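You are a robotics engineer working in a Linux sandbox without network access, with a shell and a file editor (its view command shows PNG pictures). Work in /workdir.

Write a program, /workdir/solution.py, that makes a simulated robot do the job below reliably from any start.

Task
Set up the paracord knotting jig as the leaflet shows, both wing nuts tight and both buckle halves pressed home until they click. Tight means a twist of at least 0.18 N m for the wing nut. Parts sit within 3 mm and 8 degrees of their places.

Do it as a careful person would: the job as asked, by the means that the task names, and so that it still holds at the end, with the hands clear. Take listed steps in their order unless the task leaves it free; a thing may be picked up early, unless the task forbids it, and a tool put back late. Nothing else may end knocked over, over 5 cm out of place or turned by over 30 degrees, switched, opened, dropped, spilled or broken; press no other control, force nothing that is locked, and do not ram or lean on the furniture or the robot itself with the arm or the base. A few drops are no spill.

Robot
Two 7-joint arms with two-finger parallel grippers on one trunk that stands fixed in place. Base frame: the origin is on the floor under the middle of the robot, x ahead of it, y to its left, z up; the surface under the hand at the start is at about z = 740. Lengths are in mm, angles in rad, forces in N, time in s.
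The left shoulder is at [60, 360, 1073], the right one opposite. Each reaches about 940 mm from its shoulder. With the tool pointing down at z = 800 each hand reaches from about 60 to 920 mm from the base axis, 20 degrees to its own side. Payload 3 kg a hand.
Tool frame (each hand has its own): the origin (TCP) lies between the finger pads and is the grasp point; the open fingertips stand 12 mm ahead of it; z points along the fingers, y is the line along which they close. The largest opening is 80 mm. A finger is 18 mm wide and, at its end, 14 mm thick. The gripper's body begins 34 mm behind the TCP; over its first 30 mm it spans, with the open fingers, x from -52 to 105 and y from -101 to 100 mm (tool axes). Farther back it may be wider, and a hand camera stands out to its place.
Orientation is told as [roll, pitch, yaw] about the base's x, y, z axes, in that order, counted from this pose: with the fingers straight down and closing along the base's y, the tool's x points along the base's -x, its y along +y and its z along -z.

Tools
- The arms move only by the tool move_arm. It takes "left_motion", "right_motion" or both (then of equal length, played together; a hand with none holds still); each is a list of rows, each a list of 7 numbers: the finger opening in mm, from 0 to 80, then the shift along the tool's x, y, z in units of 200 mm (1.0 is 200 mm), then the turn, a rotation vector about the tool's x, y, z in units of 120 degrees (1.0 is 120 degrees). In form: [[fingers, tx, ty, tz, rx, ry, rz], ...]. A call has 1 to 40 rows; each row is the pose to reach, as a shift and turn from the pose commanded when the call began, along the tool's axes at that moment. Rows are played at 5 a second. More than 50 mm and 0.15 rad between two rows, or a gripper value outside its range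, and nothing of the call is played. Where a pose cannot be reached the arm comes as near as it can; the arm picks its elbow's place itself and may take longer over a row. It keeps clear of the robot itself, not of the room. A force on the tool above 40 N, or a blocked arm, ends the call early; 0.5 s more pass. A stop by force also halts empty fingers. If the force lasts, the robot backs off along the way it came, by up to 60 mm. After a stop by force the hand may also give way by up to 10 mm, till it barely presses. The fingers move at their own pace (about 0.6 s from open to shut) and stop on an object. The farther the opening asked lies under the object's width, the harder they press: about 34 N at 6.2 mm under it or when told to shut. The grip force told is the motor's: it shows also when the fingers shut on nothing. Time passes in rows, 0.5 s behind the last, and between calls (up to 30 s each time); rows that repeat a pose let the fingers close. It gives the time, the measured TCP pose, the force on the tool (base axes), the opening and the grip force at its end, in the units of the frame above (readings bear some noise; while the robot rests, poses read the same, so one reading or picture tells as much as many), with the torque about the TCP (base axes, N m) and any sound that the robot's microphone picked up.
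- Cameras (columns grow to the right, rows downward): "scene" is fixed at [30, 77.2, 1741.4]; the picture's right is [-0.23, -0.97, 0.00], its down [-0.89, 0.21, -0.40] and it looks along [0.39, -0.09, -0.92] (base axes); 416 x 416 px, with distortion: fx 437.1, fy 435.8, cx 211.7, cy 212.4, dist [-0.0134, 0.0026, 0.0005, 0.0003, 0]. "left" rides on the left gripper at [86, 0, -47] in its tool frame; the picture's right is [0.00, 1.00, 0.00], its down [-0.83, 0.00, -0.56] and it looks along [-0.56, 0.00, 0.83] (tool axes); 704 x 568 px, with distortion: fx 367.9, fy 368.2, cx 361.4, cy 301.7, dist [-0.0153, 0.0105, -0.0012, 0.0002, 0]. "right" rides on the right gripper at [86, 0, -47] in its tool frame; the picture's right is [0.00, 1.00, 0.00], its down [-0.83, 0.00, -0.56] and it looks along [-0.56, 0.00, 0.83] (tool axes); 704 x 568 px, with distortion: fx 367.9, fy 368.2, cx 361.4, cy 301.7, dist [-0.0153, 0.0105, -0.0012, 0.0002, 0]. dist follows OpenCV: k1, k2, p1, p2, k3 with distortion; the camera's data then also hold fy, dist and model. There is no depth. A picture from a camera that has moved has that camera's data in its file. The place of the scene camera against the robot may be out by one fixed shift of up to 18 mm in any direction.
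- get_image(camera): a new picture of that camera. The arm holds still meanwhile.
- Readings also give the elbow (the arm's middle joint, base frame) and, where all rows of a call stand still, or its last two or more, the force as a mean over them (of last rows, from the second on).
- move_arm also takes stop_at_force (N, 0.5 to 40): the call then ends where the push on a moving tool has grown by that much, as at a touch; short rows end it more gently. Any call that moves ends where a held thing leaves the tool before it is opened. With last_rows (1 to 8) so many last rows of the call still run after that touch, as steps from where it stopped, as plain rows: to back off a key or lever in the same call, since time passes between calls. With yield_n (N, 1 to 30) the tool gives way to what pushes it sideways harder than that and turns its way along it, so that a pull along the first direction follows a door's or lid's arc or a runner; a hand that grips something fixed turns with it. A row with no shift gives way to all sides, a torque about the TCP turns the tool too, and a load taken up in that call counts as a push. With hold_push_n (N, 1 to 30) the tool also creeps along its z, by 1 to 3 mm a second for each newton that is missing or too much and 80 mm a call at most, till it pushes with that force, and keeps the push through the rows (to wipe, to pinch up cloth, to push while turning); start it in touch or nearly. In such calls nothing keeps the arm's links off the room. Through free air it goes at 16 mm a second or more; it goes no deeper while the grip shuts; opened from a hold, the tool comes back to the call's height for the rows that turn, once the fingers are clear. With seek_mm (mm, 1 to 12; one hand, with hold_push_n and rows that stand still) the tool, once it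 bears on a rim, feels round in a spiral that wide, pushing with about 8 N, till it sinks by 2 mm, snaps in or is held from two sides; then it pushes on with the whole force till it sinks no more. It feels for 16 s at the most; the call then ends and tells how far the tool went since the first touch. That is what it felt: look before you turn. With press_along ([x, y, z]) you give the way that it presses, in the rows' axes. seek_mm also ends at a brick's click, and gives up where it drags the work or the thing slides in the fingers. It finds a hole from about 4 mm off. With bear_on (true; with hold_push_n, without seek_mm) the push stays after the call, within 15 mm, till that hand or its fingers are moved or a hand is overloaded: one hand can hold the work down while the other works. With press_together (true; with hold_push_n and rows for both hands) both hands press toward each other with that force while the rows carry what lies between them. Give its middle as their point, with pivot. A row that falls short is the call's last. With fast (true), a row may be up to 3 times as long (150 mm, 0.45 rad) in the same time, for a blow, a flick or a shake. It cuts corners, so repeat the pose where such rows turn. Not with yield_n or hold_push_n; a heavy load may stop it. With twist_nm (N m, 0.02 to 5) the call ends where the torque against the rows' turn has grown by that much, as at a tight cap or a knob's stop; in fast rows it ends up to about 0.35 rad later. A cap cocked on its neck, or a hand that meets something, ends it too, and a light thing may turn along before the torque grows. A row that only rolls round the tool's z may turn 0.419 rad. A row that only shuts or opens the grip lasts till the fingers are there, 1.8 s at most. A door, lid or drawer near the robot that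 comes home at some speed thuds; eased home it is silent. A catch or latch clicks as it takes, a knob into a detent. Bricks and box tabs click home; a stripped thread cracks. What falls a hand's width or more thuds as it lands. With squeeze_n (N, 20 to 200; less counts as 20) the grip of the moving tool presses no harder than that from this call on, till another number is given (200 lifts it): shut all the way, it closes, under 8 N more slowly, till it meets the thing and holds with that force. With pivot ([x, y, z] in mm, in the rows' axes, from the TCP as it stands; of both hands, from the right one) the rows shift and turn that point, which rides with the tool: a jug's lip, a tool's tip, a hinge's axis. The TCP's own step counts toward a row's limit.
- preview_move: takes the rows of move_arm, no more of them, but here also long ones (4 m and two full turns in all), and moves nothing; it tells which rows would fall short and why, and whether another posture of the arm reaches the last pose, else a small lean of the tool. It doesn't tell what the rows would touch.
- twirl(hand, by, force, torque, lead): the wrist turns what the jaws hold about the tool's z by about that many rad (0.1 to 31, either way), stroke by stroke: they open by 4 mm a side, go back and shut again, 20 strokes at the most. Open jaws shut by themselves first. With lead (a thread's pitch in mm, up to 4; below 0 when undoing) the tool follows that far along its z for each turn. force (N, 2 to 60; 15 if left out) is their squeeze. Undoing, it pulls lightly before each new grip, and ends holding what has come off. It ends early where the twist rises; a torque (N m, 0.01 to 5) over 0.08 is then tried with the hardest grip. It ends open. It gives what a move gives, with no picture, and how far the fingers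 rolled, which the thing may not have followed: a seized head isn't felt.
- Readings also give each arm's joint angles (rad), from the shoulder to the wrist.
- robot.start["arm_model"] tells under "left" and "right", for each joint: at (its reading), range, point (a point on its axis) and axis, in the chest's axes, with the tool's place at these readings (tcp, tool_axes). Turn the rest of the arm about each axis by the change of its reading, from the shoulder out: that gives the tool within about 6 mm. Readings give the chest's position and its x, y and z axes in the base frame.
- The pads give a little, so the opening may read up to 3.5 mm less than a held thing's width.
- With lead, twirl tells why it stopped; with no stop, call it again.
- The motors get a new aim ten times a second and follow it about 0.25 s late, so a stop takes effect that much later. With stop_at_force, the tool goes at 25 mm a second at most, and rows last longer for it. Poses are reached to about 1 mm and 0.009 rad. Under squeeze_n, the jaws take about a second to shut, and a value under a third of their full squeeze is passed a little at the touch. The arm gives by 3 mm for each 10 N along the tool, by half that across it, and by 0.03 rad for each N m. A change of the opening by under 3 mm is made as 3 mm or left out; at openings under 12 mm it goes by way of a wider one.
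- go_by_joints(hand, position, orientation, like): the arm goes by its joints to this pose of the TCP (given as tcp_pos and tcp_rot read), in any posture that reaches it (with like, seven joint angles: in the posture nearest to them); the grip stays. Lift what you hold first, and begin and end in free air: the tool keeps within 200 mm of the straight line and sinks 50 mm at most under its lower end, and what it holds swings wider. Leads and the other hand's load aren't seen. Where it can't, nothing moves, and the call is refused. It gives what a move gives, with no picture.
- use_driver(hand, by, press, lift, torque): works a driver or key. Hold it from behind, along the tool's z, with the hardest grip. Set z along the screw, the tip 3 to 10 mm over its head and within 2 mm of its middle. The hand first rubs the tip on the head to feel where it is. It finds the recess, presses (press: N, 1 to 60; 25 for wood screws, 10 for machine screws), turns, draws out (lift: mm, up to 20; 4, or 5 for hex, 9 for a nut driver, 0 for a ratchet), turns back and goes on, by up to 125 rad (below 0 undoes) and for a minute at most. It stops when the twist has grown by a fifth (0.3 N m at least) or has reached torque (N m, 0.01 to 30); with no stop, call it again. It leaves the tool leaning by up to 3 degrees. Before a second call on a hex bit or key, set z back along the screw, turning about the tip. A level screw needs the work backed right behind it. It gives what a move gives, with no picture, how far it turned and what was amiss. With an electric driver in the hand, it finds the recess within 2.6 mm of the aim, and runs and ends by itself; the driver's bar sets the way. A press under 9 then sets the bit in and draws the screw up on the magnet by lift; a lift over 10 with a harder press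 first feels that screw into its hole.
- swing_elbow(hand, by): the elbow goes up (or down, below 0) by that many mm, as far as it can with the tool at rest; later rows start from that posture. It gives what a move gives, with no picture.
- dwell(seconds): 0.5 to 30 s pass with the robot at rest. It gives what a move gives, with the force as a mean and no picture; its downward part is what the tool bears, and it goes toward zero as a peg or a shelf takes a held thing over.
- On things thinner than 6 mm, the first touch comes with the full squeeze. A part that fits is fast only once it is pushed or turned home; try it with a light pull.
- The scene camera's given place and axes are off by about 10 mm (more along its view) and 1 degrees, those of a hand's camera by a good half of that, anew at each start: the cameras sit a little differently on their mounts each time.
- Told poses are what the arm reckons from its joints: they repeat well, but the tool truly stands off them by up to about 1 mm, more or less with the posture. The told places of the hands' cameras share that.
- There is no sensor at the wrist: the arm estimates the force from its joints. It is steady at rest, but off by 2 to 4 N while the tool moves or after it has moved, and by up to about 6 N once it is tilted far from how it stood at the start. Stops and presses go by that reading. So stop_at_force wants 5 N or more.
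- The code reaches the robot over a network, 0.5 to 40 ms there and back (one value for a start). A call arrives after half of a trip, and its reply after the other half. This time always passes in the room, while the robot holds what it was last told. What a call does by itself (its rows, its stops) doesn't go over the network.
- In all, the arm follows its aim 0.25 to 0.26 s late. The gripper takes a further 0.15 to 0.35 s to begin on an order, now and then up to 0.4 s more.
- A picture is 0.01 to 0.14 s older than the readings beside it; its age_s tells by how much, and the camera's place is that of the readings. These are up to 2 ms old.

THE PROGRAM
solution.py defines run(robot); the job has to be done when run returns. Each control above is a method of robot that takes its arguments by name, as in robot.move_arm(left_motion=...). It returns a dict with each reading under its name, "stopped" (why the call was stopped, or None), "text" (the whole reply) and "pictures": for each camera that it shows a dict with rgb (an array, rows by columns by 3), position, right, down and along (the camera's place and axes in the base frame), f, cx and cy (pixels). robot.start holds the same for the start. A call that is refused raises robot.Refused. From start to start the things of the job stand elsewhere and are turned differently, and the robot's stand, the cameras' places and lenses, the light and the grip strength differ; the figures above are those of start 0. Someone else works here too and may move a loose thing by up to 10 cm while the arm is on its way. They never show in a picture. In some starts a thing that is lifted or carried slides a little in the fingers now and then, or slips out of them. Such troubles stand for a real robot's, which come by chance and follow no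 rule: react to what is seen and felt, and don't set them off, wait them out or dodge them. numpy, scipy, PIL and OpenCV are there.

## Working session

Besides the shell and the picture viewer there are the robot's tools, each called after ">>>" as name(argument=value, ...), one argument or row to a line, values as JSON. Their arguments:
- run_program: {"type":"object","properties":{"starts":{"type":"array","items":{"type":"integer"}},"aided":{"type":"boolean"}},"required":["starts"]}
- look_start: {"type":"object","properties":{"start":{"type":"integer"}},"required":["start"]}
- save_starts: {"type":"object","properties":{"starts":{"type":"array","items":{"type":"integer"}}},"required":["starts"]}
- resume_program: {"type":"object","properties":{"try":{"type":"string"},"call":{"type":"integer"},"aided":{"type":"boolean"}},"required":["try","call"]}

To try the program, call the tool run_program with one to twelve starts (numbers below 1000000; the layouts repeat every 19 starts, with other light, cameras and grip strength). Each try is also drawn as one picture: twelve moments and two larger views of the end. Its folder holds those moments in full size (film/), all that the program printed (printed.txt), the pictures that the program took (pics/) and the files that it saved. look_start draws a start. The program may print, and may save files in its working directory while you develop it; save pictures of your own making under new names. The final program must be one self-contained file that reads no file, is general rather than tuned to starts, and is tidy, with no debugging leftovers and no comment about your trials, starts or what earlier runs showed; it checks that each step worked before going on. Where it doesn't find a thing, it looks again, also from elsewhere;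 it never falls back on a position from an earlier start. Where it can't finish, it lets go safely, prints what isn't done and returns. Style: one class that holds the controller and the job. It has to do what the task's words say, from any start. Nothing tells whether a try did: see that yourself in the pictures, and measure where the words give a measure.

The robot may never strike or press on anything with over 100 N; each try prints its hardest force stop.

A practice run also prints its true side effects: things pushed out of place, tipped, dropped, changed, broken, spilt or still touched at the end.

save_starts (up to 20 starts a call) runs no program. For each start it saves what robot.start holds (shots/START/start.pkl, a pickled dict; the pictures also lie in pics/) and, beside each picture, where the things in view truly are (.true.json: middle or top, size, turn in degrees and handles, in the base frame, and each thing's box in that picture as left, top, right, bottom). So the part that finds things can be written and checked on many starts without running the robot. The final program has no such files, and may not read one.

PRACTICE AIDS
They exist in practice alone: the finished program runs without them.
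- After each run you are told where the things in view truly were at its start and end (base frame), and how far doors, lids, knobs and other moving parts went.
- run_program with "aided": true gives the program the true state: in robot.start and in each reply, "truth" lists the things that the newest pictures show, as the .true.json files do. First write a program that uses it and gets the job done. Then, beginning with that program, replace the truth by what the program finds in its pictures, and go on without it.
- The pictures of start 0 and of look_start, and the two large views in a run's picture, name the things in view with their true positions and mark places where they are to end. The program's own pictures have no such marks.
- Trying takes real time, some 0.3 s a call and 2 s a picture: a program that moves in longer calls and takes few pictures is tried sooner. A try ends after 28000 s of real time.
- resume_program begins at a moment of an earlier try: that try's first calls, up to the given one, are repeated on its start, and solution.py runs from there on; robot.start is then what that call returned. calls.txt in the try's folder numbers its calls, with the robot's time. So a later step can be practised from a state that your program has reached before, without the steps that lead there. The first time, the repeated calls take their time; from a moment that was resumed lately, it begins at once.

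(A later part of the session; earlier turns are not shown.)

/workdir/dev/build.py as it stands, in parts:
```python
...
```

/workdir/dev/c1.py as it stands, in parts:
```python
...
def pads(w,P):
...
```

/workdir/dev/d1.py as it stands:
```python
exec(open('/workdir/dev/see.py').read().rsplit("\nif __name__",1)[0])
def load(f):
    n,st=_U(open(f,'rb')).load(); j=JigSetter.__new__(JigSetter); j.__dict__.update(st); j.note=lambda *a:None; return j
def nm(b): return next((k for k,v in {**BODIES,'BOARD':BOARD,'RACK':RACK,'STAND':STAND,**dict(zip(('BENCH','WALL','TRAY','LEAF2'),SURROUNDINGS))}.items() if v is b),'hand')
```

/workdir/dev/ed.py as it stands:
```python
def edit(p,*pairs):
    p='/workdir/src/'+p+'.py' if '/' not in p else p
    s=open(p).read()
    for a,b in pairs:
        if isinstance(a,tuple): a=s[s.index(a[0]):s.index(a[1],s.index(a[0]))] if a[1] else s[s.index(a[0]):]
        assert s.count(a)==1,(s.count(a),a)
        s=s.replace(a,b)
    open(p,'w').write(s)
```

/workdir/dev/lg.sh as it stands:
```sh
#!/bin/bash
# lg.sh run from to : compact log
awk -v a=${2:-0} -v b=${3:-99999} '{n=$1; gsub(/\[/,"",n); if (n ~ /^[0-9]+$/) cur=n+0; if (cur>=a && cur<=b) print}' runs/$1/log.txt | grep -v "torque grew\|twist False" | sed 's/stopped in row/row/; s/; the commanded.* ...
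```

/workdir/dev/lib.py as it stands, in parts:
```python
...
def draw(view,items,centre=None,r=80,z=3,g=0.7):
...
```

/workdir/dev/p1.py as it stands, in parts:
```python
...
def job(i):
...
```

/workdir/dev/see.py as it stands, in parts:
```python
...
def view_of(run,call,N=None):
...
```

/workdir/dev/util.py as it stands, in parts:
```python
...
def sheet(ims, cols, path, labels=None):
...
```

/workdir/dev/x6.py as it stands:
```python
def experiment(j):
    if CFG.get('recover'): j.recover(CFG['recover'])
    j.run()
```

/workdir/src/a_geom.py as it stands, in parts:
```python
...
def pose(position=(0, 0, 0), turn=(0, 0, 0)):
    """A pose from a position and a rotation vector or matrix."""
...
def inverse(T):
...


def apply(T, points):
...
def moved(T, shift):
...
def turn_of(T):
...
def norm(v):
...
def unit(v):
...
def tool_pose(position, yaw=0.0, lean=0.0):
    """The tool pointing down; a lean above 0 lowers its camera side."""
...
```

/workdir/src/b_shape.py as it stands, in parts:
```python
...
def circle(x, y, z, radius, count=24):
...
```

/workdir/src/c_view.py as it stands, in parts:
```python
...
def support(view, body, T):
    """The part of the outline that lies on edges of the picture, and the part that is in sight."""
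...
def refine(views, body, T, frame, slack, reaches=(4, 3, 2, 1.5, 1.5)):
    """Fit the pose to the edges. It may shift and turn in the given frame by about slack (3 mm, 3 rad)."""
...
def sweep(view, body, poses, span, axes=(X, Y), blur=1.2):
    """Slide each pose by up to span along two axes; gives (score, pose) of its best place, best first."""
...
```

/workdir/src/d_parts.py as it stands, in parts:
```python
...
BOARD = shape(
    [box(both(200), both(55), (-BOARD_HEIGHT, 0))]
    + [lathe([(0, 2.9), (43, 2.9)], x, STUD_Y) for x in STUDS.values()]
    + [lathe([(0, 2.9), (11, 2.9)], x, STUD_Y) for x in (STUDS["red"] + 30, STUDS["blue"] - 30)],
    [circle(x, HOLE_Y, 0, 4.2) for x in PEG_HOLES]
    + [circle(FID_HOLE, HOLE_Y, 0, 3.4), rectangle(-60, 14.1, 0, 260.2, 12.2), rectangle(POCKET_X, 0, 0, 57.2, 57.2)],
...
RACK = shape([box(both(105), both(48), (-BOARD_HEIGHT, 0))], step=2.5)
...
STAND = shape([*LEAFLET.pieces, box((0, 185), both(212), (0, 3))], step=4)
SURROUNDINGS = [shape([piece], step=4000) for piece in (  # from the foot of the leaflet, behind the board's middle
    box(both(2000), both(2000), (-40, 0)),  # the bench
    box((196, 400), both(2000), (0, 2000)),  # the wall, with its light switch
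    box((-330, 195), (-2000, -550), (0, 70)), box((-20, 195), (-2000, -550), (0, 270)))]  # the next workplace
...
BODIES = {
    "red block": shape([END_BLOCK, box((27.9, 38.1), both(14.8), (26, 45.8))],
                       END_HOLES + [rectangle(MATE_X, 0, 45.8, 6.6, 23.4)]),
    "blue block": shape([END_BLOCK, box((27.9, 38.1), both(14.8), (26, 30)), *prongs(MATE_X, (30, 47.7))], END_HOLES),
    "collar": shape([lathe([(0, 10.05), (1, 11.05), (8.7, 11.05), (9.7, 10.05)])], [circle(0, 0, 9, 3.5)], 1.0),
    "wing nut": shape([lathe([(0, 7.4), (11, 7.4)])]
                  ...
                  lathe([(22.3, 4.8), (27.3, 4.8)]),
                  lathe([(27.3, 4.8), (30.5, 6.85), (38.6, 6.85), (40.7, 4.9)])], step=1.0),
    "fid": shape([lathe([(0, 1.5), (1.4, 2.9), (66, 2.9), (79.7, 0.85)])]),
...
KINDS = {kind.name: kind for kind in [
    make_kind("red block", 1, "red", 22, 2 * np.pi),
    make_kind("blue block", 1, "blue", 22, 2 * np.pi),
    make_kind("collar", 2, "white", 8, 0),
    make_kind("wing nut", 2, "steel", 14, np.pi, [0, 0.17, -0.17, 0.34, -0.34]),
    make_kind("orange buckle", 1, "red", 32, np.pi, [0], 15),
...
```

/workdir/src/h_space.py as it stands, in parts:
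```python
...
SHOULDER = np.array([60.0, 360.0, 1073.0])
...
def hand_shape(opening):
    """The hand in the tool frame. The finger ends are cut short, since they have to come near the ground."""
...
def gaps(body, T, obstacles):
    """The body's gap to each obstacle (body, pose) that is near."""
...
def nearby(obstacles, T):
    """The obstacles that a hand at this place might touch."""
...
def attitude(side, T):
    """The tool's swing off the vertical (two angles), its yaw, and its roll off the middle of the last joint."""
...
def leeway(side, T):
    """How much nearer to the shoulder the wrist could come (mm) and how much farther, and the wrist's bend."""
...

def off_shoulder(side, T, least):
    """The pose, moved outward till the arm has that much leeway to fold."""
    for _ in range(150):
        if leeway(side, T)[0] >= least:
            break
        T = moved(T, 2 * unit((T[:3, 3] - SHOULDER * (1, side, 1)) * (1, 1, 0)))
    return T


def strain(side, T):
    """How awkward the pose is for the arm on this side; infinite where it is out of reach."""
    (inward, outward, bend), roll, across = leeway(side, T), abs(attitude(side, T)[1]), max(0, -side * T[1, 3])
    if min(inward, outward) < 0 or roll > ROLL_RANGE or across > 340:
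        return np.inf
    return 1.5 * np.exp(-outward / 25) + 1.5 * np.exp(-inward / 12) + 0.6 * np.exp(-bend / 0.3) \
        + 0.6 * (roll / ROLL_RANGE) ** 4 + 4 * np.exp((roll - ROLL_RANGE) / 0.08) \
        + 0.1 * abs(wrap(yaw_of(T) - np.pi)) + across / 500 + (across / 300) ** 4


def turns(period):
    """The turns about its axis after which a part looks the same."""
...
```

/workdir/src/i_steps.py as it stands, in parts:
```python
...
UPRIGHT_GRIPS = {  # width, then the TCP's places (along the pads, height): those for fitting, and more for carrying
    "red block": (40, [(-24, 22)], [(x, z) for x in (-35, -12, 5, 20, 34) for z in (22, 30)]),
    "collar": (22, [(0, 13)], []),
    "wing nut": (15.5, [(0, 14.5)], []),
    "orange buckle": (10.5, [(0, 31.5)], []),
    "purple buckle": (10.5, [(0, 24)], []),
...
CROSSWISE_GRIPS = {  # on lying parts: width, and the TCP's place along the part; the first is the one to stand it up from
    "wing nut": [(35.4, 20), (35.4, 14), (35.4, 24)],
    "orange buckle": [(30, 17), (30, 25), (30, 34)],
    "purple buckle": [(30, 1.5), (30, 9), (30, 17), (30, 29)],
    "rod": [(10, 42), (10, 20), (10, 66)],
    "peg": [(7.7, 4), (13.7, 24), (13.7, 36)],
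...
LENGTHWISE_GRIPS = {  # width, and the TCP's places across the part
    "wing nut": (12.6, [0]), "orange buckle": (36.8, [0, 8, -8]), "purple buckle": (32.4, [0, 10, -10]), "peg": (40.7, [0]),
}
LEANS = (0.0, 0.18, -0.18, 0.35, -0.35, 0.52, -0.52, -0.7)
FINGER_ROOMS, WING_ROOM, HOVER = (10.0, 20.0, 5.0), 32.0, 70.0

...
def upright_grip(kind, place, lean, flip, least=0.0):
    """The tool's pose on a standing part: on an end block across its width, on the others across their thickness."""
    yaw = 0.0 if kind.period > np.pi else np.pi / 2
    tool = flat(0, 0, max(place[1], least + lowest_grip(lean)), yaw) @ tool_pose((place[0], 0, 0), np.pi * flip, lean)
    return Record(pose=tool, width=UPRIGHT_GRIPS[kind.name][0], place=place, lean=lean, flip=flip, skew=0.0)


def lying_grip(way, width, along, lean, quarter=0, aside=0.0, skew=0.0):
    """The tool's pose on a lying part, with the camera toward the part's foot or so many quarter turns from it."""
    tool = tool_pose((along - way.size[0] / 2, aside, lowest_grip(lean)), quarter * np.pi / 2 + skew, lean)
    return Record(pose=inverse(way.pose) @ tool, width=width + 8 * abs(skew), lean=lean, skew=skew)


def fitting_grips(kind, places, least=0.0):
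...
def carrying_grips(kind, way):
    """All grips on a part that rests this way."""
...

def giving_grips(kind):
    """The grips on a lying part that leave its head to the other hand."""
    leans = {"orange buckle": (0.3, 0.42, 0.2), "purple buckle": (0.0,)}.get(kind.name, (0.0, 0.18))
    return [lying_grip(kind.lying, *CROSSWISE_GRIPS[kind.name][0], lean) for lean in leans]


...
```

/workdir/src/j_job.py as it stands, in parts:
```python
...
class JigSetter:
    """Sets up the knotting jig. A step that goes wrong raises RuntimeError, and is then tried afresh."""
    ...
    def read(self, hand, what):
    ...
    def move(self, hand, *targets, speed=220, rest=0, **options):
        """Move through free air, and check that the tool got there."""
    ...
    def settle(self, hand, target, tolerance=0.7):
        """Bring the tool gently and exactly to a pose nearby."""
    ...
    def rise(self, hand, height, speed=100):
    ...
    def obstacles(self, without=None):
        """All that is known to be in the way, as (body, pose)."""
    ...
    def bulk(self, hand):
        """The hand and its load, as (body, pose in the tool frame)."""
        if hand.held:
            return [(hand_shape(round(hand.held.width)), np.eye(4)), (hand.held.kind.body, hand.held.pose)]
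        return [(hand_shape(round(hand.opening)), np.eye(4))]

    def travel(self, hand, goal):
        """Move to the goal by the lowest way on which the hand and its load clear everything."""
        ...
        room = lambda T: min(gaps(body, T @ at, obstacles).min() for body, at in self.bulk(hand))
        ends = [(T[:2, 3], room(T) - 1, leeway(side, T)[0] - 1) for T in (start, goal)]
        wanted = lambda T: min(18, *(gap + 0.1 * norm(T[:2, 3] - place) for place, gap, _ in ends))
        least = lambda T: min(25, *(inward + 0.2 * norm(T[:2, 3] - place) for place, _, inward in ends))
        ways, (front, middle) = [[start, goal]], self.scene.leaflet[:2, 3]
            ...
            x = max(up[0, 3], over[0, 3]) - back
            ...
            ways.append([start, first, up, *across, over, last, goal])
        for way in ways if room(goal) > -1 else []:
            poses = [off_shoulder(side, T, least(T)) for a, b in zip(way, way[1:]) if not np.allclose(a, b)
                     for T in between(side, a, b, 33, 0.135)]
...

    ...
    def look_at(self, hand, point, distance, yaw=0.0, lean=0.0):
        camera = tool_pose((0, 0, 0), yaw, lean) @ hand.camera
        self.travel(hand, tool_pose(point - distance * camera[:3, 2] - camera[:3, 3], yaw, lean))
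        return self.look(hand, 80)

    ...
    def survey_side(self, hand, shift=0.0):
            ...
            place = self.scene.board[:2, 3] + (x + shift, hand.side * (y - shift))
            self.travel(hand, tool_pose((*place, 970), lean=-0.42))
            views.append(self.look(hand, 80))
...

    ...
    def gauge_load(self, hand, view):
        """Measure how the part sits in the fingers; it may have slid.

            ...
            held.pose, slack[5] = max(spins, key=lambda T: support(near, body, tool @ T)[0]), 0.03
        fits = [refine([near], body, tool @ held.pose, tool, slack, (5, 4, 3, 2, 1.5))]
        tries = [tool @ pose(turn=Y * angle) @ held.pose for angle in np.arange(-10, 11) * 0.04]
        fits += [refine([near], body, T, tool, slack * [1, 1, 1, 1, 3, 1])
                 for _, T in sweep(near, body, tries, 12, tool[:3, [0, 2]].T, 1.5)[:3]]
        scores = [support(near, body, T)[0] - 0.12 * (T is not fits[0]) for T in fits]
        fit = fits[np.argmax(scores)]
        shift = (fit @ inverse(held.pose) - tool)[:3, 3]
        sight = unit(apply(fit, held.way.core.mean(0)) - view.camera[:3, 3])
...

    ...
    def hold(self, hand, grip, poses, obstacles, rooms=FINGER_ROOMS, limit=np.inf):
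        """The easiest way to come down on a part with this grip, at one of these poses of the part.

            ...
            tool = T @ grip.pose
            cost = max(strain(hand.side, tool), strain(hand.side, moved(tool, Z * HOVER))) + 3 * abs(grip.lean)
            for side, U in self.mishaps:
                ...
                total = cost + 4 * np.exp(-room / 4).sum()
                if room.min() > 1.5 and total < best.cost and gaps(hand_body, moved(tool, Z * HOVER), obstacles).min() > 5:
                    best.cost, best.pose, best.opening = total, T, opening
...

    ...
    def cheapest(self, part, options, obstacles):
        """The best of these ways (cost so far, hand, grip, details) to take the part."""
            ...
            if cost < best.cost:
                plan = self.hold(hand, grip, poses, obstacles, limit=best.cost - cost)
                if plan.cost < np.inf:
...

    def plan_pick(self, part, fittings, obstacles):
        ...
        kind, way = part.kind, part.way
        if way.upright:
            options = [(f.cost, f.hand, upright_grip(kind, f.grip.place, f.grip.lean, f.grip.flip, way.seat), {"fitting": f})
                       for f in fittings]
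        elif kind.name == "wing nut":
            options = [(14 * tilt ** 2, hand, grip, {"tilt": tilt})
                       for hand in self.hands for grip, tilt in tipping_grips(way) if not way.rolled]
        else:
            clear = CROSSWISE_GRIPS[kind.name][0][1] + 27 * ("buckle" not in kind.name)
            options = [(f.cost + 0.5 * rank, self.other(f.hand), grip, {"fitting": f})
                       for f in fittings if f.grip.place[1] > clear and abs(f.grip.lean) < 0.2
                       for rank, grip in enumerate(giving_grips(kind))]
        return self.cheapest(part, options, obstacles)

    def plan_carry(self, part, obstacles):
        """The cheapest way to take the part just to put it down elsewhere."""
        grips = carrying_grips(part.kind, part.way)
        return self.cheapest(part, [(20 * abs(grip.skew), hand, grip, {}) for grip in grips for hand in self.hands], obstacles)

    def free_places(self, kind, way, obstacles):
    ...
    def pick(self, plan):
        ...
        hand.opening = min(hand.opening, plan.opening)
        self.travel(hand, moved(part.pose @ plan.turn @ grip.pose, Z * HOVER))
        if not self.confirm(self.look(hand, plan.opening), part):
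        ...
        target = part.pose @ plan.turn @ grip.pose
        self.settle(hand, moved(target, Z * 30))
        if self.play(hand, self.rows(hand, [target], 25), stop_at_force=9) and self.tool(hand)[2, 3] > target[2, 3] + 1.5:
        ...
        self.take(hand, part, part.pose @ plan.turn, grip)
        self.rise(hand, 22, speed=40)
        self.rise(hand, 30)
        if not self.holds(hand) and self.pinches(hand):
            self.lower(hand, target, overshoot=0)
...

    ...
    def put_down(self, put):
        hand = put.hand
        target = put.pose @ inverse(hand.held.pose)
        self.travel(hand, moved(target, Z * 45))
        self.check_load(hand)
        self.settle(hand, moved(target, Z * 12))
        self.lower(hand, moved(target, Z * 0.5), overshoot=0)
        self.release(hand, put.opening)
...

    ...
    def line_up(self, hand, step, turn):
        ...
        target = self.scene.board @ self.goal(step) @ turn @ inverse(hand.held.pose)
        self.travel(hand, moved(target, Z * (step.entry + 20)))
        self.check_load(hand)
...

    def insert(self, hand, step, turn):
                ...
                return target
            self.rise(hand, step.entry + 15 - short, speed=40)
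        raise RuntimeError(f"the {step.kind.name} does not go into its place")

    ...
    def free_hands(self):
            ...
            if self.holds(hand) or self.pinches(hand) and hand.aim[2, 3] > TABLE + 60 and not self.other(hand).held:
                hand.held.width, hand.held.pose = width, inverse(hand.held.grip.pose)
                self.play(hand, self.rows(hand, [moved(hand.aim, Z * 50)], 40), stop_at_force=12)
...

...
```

```bash
cd /workdir && dev/lg.sh 032_start0 655 800 170 | head -48; echo; grep -n -B7 -A3 "^Trouble" runs/032_start2/log.txt | cut -d- -f2- | sed 's/  */ /g' | cut -c1-170
```

```text
 657 1311.3 shows 0.75 0.78 [0.4 -0.7 -0.1] [0.3 -0.1 -0. ]
 657 1311.3 == 13 rod
 657 1311.3 plan rod [535. 304. 745.] left cost 3.14 lean 0.00 yaw -0.00
 670 1336.2 load 0.57 [-0.03 0.03 0.6 ] [0. 0. -0.] 0.3
 672 1341.0 lower -0.22 [0.02 0.03 0.22]
 676 1344.1 shows 0.52 0.76 [0.3 -0.2 -0.1] [0.1 -0.1 -0. ]
 676 1344.1 == 14 spacer
 676 1344.1 plan spacer [404. -103. 740.] right cost 3.24 lean 0.00 yaw -0.28
 689 1368.2 load 0.85 [-0.49 -0.13 -0.22] [-0.2 0.2 -0.1] 0.3
 691 1372.5 lower 0.1 [-0.88 0.43 -0.1 ]
 695 1376.0 shows 0.82 0.96 [-0.1 0.5 -0.5] [-0.1 0.1 -0. ]
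 695 1376.0 == 15 peg
 695 1376.0 plan peg [345. -117. 740.] right cost 3.96 lean 0.00 yaw 0.26
 706 1396.3 load 0.62 [0.11 -0.22 0.52] [0.1 0.2 0. ] 0.2
 710 1403.2 lower 0.44 [0.02 0.17 -0.44]
 714 1406.3 shows 0.49 0.87 [-0.1 0.3 -0.2] [0.1 -0.3 -0. ]
 714 1406.3 == 16 peg
 714 1406.3 plan peg [565. 360. 740.] left cost 2.99 lean 0.00 yaw -1.57
 728 1434.5 load 0.37 [0.31 -0.22 -0.12] [-0. 0.1 -0. ] -0.3
 732 1440.2 lower 18.73 [-0.86 0.12 -18.73]
 [733 move_arm] the left went: [-4.9, 1.2, -0.5] / row 3 (left hand): sank
 733 1447.8 feel 18.13 [3.41 1.59 -18.13]
 [734 move_arm] the left went: [-0.6, -1.5, -0.4]
 734 1464.8 feel 17.63 [3.75 -0.5 -17.63]
 738 1467.3 load 0.38 [-0.21 -0.17 -1.06] [0.1 0.1 0. ] 0.3
Trouble: the left hand did not get there: row 5 (left hand): FORCE
Trouble: the left hand did not get there: row 9 (left hand): FORCE
Trouble: the left hand did not get there: row 8 (left hand): FORCE
Trouble: the left hand did not get there: row 8 (left hand): FORCE
Trouble: the left hand did not get there: row 8 (left hand): FORCE
Trouble: the left hand did not get there: row 8 (left hand): FORCE
Trouble: the left hand did not get there: row 8 (left hand): FORCE
Trouble: the left hand did not get there: row 9 (left hand): FORCE
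 [770 move_arm] row 24 (left hand): the held thing left the tool
Not done: peg
Not done: fid
The job is not finished.

 [452 move_arm] heard: snap
 452 920.5 press 18 True 1.93 [-4.3, 7.2, 17.7]
 453 922.2 unload 1.93 [1.6, 2.3, 1.2]
 457 925.5 shows 0.58 1.0 [1. 0.2 0.5] [ 0.1 -0.2 -0.5]
 457 925.5 == 8 rod block
 457 925.5 plan rod block [409. 4. 740.] right cost 2.65 lean 0.00 yaw -0.09
 [469 move_arm] heard: thud / stopped in row 17 (right hand): the held thing left the tool
78:Trouble: the right hand did not get there: stopped in row 17 (right hand): the held thing left the tool; the commanded pose is now the measured one
 494 988.2 stock [562. -26.] 2 spa70 bal78 peg65 peg61 peg61 peg59 fid75 rod71 rod66 rod63 rod63 MISSING ['rod block']
 494 988.2 == 8 rod block
81:Trouble: the rod block was not found
 519 1042.2 stock [562. -26.] 2 rod82 spa81 bal83 peg64 peg63 peg63 peg57 fid78 rod64 rod64 rod63 rod54 MISSING []
 519 1042.2 == 8 rod block
84:Trouble: its place cannot be reached
 544 1100.8 stock [562. -26.] 2 rod63 spa67 bal78 peg66 peg65 peg62 peg59 fid85 rod70 rod67 rod65 rod61 MISSING []
 544 1100.8 == 8 rod block
 544 1100.8 plan rod block [ 561. -172. 760.] left cost 5.78 lean 0.00 yaw -1.57
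```

```bash
cd /workdir && export OMP_NUM_THREADS=1 OPENBLAS_NUM_THREADS=1 && python dev/see.py 032_start7 645:15,130 && cp dev/v/a.png dev/v/b.png && python dev/see.py 032_start0 706:15,130 728:15,130 738:15,130 && python -c "
import cv2,numpy as np
a,b=cv2.imread('dev/v/a.png'),cv2.imread('dev/v/b.png'); cv2.imwrite('dev/v/a.png',cv2.resize(np.hstack([b,a]),None,fx=.9,fy=.9))"
```

```text
(no output)
```

View /workdir/dev/v/a.png

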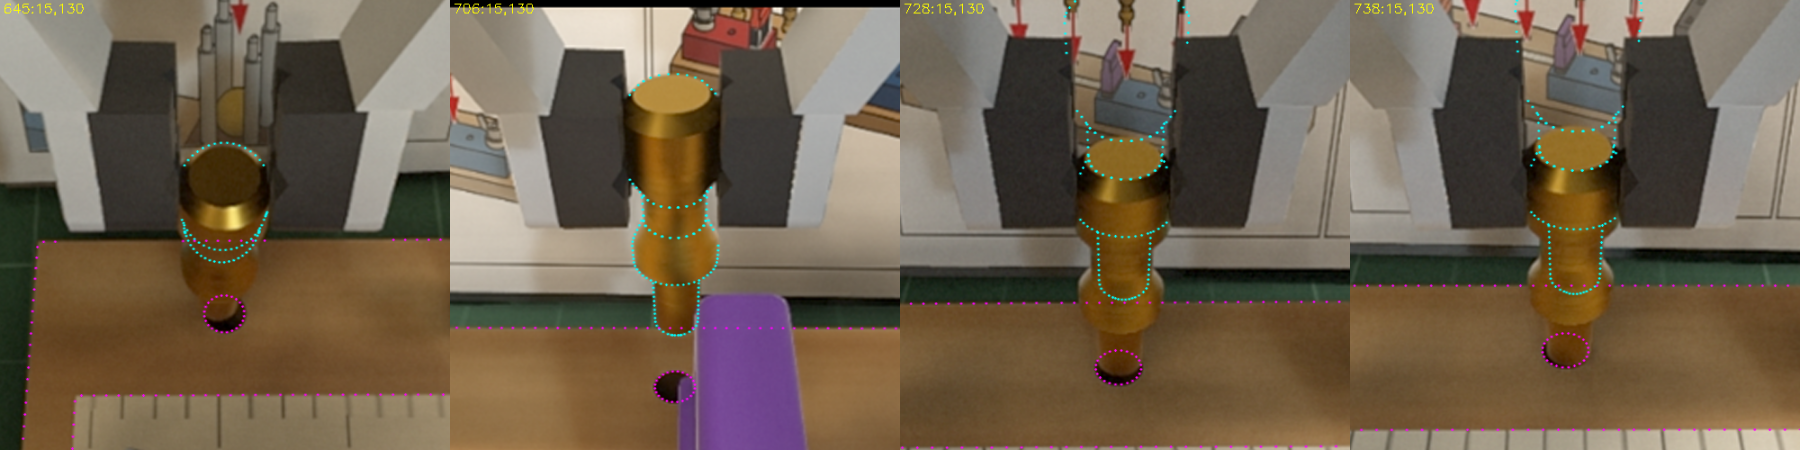

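```bash
cd /workdir && export OMP_NUM_THREADS=1 OPENBLAS_NUM_THREADS=1 && cat > dev/p4.py <<'E'
exec(open('/workdir/dev/p1.py').read().rsplit("if __name__",1)[0])
def nm(b): return next((k for k,v in {**BODIES,'BOARD':BOARD,'RACK':RACK,'STAND':STAND,**dict(zip(('BENCH','WALL','TRAY','LEAF2'),SURROUNDINGS))}.items() if v is b),'hand')
j=job(15); p=next(p for p in j.loose if p.kind.name=='peg' and p.pose[0,3]>700); j.loose=[p]; O=nearby(j.obstacles(p),p.pose); res=[]
h=j.hands[0]
for roll in (.25,-.25,.4,-.4,.55,-.55):
  for lean in (0,.18,.35,.52,-.18,-.35,-.52):
   for z in (36,):
    g=upright_grip(p.kind,(0,z),lean,0); R=pose((0,0,z),Y*roll)@pose((0,0,-z))
    for T in p.pose@turns(0):
        tool=T@R@g.pose; y=tool[:3,1]; up=unit(Z-y[2]*y); s=max(strain(h.side,tool),strain(h.side,moved(tool,up*70)))
        if s<99:
            gp=[min((round(float(gaps(hand_shape(round(g.width+20)),moved(tool,up*u),[o]).min()),1),nm(o[0])) for o in O) for u in (0,70)]
            res.append((*gp,roll,lean,z,round(float(attitude(h.side,tool)[0][2]),2),round(float(s),1)))
for r in sorted(res,key=lambda r:-min(r[0][0],r[1][0]))[:8]: print(r)
E
python dev/p4.py
```

```text
((6.5, 'STAND'), (12.8, 'STAND'), -0.55, 0, 36, 0.52, 0.2)
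((3.4, 'STAND'), (13.6, 'STAND'), -0.55, 0, 36, 0.26, 0.1)
((1.0, 'STAND'), (5.5, 'STAND'), 0.55, -0.18, 36, -2.31, 1.1)
((1.0, 'WALL'), (5.5, 'STAND'), 0.55, -0.18, 36, -2.04, 1.5)
((0.7, 'WALL'), (10.4, 'STAND'), 0.55, 0.35, 36, -1.41, 1.4)
((0.3, 'STAND'), (7.1, 'WALL'), -0.55, 0, 36, -0.0, 0.1)
((0.2, 'WALL'), (11.8, 'STAND'), -0.55, 0, 36, 0.79, 0.5)
((0.8, 'WALL'), (-0.8, 'STAND'), -0.4, 0, 36, 0.52, 0.2)
```

```bash
cd /workdir && export OMP_NUM_THREADS=1 OPENBLAS_NUM_THREADS=1 && cat > /tmp/e.py <<'E'
exec(open('dev/ed.py').read())
edit('h_space',
(("def off_shoulder(","def strain("),'''def into_reach(side, T, least=(25, 25)):
    """The pose, moved away from the shoulder or toward it till the arm has that much leeway both ways."""
    for _ in range(150):
        folded, stretched = np.less(leeway(side, T)[:2], least)
        if folded == stretched:
            break
        T = moved(T, (2 if folded else -2) * unit((T[:3, 3] - SHOULDER * (1, side, 1)) * (1, 1, 0)))
    return T


def above(T, height):
    """The tool drawn up from this pose, in the plane of its pads."""
    return moved(T, height * unit(Z - T[2, 1] * T[:3, 1]))


'''))
edit('i_steps',
("place=place, lean=lean, flip=flip, skew=0.0)","place=place, lean=lean, flip=flip, slant=np.eye(4))"),
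("quarter=0, aside=0.0, skew=0.0):","quarter=0, aside=0.0):"),
("quarter * np.pi / 2 + skew, lean)","quarter * np.pi / 2, lean)"),
("width=width + 8 * abs(skew), lean=lean, skew=skew)\n",'''width=width, lean=lean, slant=np.eye(4))


def slanted(grips, axis, angle):
    """The same grips, come at askew about an axis of the part. The fingers turn the part into line as they shut."""
    return [Record(**{**vars(grip), "slant": pose(grip.pose[:3, 3], axis * sign * angle) @ pose(-grip.pose[:3, 3])})
            for grip in grips for sign in (1, -1)]
'''),
(("    if way.upright:\n        return fitting_grips(kind, UPRIGHT","def giving_grips"),'''    if way.upright:
        grips = fitting_grips(kind, UPRIGHT_GRIPS[kind.name][1] + UPRIGHT_GRIPS[kind.name][2], way.seat)
        by_the_head = [grip for grip in grips if kind.name == "peg" and not way.seat and grip.place[1] > 30]
        return grips + slanted(by_the_head, Y, 0.3) + slanted(by_the_head, Y, 0.55)
    length, asides = LENGTHWISE_GRIPS.get(kind.name, (0, []))
    crosswise = [lying_grip(way, *grip, lean, quarter) for grip in CROSSWISE_GRIPS[kind.name] for lean in LEANS
                 for quarter in (0, 2) if not way.rolled]
    lengthwise = [lying_grip(way, length, length / 2, lean, quarter, aside) for aside in asides for lean in LEANS
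                  for quarter in (1, 3)]
    return crosswise + lengthwise + slanted(crosswise * ("buckle" in kind.name), X, 0.25)


'''))
edit('j_job',
("leeway(side, T)[0] - 1)","np.array(leeway(side, T)[:2]) - 1)"),
("least = lambda T: min(25, *(inward + 0.2 * norm(T[:2, 3] - place) for place, _, inward in ends))","least = lambda T: np.min([(25, 10), *(spare + 0.2 * norm(T[:2, 3] - place) for place, _, spare in ends)], axis=0)"),
("off_shoulder(side, T, least(T))","into_reach(side, T, least(T))"),
("""            return [(hand_shape(round(hand.held.width)), np.eye(4)), (hand.held.kind.body, hand.held.pose)]
""","""            slid = moved(inverse(hand.held.grip.pose), Z * SLIDE)
            return [(hand_shape(round(hand.held.width)), np.eye(4))] + [(hand.held.kind.body, at) for at in (hand.held.pose, slid)]
"""),
('"""The hand and its load, as (body, pose in the tool frame)."""','"""The hand and its load, also as far down as it may have slid, as (body, pose in the tool frame)."""'),
("for way in ways if room(goal) > -1 else []:","for way in ways if room(goal) > -1 - SLIDE / 2 * bool(hand.held) else []:"),
("self.travel(hand, tool_pose(point - distance * camera[:3, 2] - camera[:3, 3], yaw, lean))","self.travel(hand, into_reach(hand.side, tool_pose(point - distance * camera[:3, 2] - camera[:3, 3], yaw, lean)))"),
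("self.travel(hand, tool_pose((*place, 970), lean=-0.42))","self.travel(hand, into_reach(hand.side, tool_pose((*place, 970), lean=-0.42)))"),
("""        tries = [tool @ pose(turn=Y * angle) @ held.pose for angle in np.arange(-10, 11) * 0.04]
""","""        tries = [tool @ pose(Z * drop, Y * angle) @ held.pose for angle in np.arange(-10, 11) * 0.04 for drop in (0, 12)]
"""),
("tool[:3, [0, 2]].T, 1.5)[:3]]","tool[:3, [0, 2]].T, 1.5)[:6]]"),
("strain(hand.side, moved(tool, Z * HOVER))","strain(hand.side, above(tool, HOVER))"),
("gaps(hand_body, moved(tool, Z * HOVER), obstacles)","gaps(hand_body, above(tool, HOVER), obstacles)"),
("plan = self.hold(hand, grip, poses, obstacles, limit=best.cost - cost)","plan = self.hold(hand, grip, poses @ grip.slant, obstacles, limit=best.cost - cost)"),
("""        grips = carrying_grips(part.kind, part.way)
        return self.cheapest(part, [(20 * abs(grip.skew), hand, grip, {}) for grip in grips for hand in self.hands], obstacles)
""","""        options = [(20 * norm(turn_of(grip.slant)), hand, grip, {})
                   for grip in carrying_grips(part.kind, part.way) for hand in self.hands]
        return self.cheapest(part, options, obstacles)
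"""),
("self.travel(hand, moved(part.pose @ plan.turn @ grip.pose, Z * HOVER))","self.travel(hand, above(part.pose @ plan.turn @ grip.pose, HOVER))"),
("self.settle(hand, moved(target, Z * 30))","self.settle(hand, above(target, 30))"),
("""        self.rise(hand, 22, speed=40)
        self.rise(hand, 30)
""","""        self.move(hand, above(target, 22), speed=40)
        self.move(hand, above(target, HOVER - 10), speed=100)
"""),
("""        self.settle(hand, moved(target, Z * 12))
""","""        self.settle(hand, moved(target, Z * (SLIDE + 5)))
"""),
("self.travel(hand, moved(target, Z * (step.entry + 20)))","self.travel(hand, moved(target, Z * (step.entry + SLIDE + 5)))"),
("""inverse(hand.held.pose)
        self.settle(hand, moved(target, Z * (step.entry + 4)), 0.5)""","""inverse(hand.held.pose)
        if gaps(*self.bulk(hand)[0][:1], target, self.obstacles()).min() < -1 or strain(hand.side, target) == np.inf:
            raise RuntimeError(f"the {step.kind.name} sits too badly in the fingers")
        self.settle(hand, moved(target, Z * (step.entry + 4)), 0.5)"""),
("gaps(*self.bulk(hand)[0][:1], target,","gaps(hand_shape(round(hand.held.width)), target,"),
("self.rise(hand, step.entry + 15 - short, speed=40)","self.rise(hand, max(step.entry + 15 - short, 5), speed=40)"),
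("hand.held.width, hand.held.pose = width, inverse(hand.held.grip.pose)","hand.held.width = width"),
)
edit('i_steps',("FINGER_ROOMS, WING_ROOM, HOVER = (10.0, 20.0, 5.0), 32.0, 70.0","FINGER_ROOMS, WING_ROOM = (10.0, 20.0, 5.0), 32.0\nHOVER, SLIDE = 70.0, 20.0  # the height to look from before a grip; how far a load may slide in the fingers"))
E
python /tmp/e.py; cat > dev/t10.py <<'E'
exec(open('/workdir/dev/d1.py').read())
ims=[]
for run,call,n,z,lean in (('032_start7',645,'peg',27,-.35),('032_start0',728,'peg',27,0),('032_start0',738,'peg',27,0),('032_start0',706,'peg',36,0),('032_start0',670,'rod',76,0)):
    k=KINDS[n]; grip=upright_grip(k,(0,z),lean,0); t0=time.time()
    v=view_of(run,call); j=JigSetter.__new__(JigSetter); j.note=lambda t,s,D,d:print(run,call,round(s,2),D[:3,3].round(1),np.degrees(turn_of(D)).round(1),round(d,1),round(time.time()-t0,1))
    h=Record(held=Record(kind=k,way=k.standing,pose=inverse(grip.pose))); j.gauge_load(h,v); v.blockers=v.blockers[:1]
    ims.append(draw(v,[(k.body,v.tool@h.held.pose)],apply(v.tool,(0,0,20)),r=120,z=1.5))
sheet(ims,6,'/workdir/dev/v/a.png')
E
python dev/t10.py; python dev/p1.py 15 & python dev/p1.py 0; wait
```

```text
032_start7 645 0.36 [2.  0.  7.5] [  0.  -16.3   0. ] -7.8 0.8
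032_start0 728 0.48 [-0.7  0.1 19.1] [-0.1  0.3 -0. ] 0.9 0.9
032_start0 738 0.44 [-1.9  0.2 18.1] [-0.1 -2.5 -0. ] 2.2 0.9
032_start0 706 0.62 [ 0.  -0.2  0.4] [0.1 0.2 0. ] 0.2 0.7
032_start0 670 0.57 [0.3 0.  1. ] [ 0.   0.1 -0. ] -0.4 0.6
0 red:r blu:r col:l col:r win:l+18>l win:l+18>>r+50>r ora:r+20 pur:r-18(10)>>r rod:r+35(9) bal:r-18 rod:l rod:l rod:l rod:l spa:r peg:r peg:l peg:l-18 peg:l fid:r 37
15 red:l blu:l col:r col:l win:r+50>r win:rn-44(15)>l ora:l+30 pur:r rod:l bal:l rod:l rod:l rod:l rod:l spa:r+18>>l peg:l peg:l-18 peg:l-18 peg:l(14)>>r fid:r 48
```

View /workdir/dev/v/a.png

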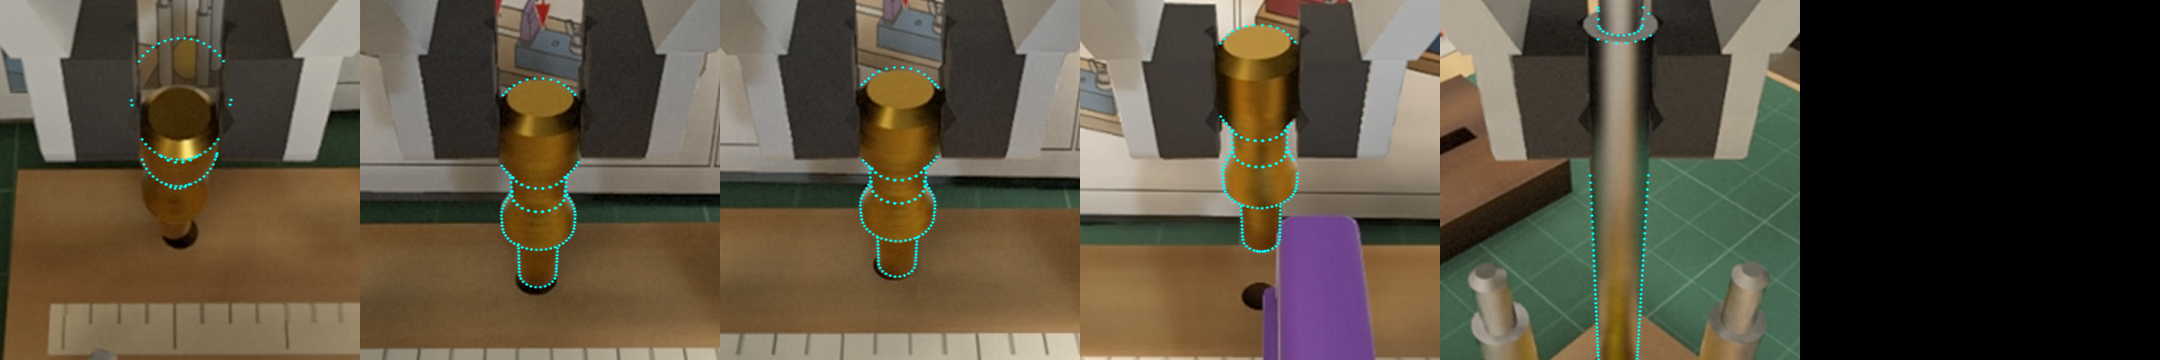

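```bash
cd /workdir && export OMP_NUM_THREADS=1 OPENBLAS_NUM_THREADS=1 && cat > /tmp/e.py <<'E'
exec(open('dev/ed.py').read())
edit('d_parts',("(40.7, 4.9)])], step=1.0),","(40.7, 4.9)])], [circle(0, 0, 40.7, 4.9)], 1.0),"))
edit('j_job',
(("        fits = [refine([near], body, tool @ held.pose, tool, slack, (5","        shift = (fit"),'''        slides = [moved(tool @ held.pose, -Z * drop) for drop in np.arange(2, SLIDE + 6, 0.7)]
        turned = [tool @ pose(Z * drop, Y * angle) @ held.pose for angle in np.arange(-10, 11) * 0.04 for drop in (0, 12)]
        guesses = [(0.0, tool @ held.pose, slack, (5, 4, 3, 2, 1.5))]  # each with its handicap
        guesses += [(0.04, T, slack, (3, 2, 1.5)) for T in sorted(slides, key=lambda T: -support(near, body, T)[0])[:3]]
        guesses += [(0.14, T, slack * [1, 1, 1, 1, 3, 1], (4, 3, 2, 1.5))
                    for _, T in sweep(near, body, turned, 12, tool[:3, [0, 2]].T, 1.5)[:6]]
        fits = [refine([near], body, T, tool, *freedom) for _, T, *freedom in guesses]
        scores = [support(near, body, T)[0] - guess[0] for T, guess in zip(fits, guesses)]
        fit = fits[np.argmax(scores)]
'''))
E
python /tmp/e.py; python dev/t10.py; python dev/build.py dev/x6.py
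```

```text
032_start7 645 0.47 [-8.3  0.3 22.6] [-0.2 -0.3 -0.1] -0.0 1.0
032_start0 728 0.58 [-0.1  0.1 18.7] [-0.1 -0.3 -0. ] 0.1 0.9
032_start0 738 0.55 [-1.   0.1 17.8] [ 0.  -0.3 -0. ] 1.1 0.9
032_start0 706 0.63 [ 0.2 -0.2  0.3] [ 0.2 -0.1  0. ] -0.0 0.7
032_start0 670 0.57 [0.3 0.  1. ] [ 0.   0.1 -0. ] -0.4 0.6
1729 lines
```

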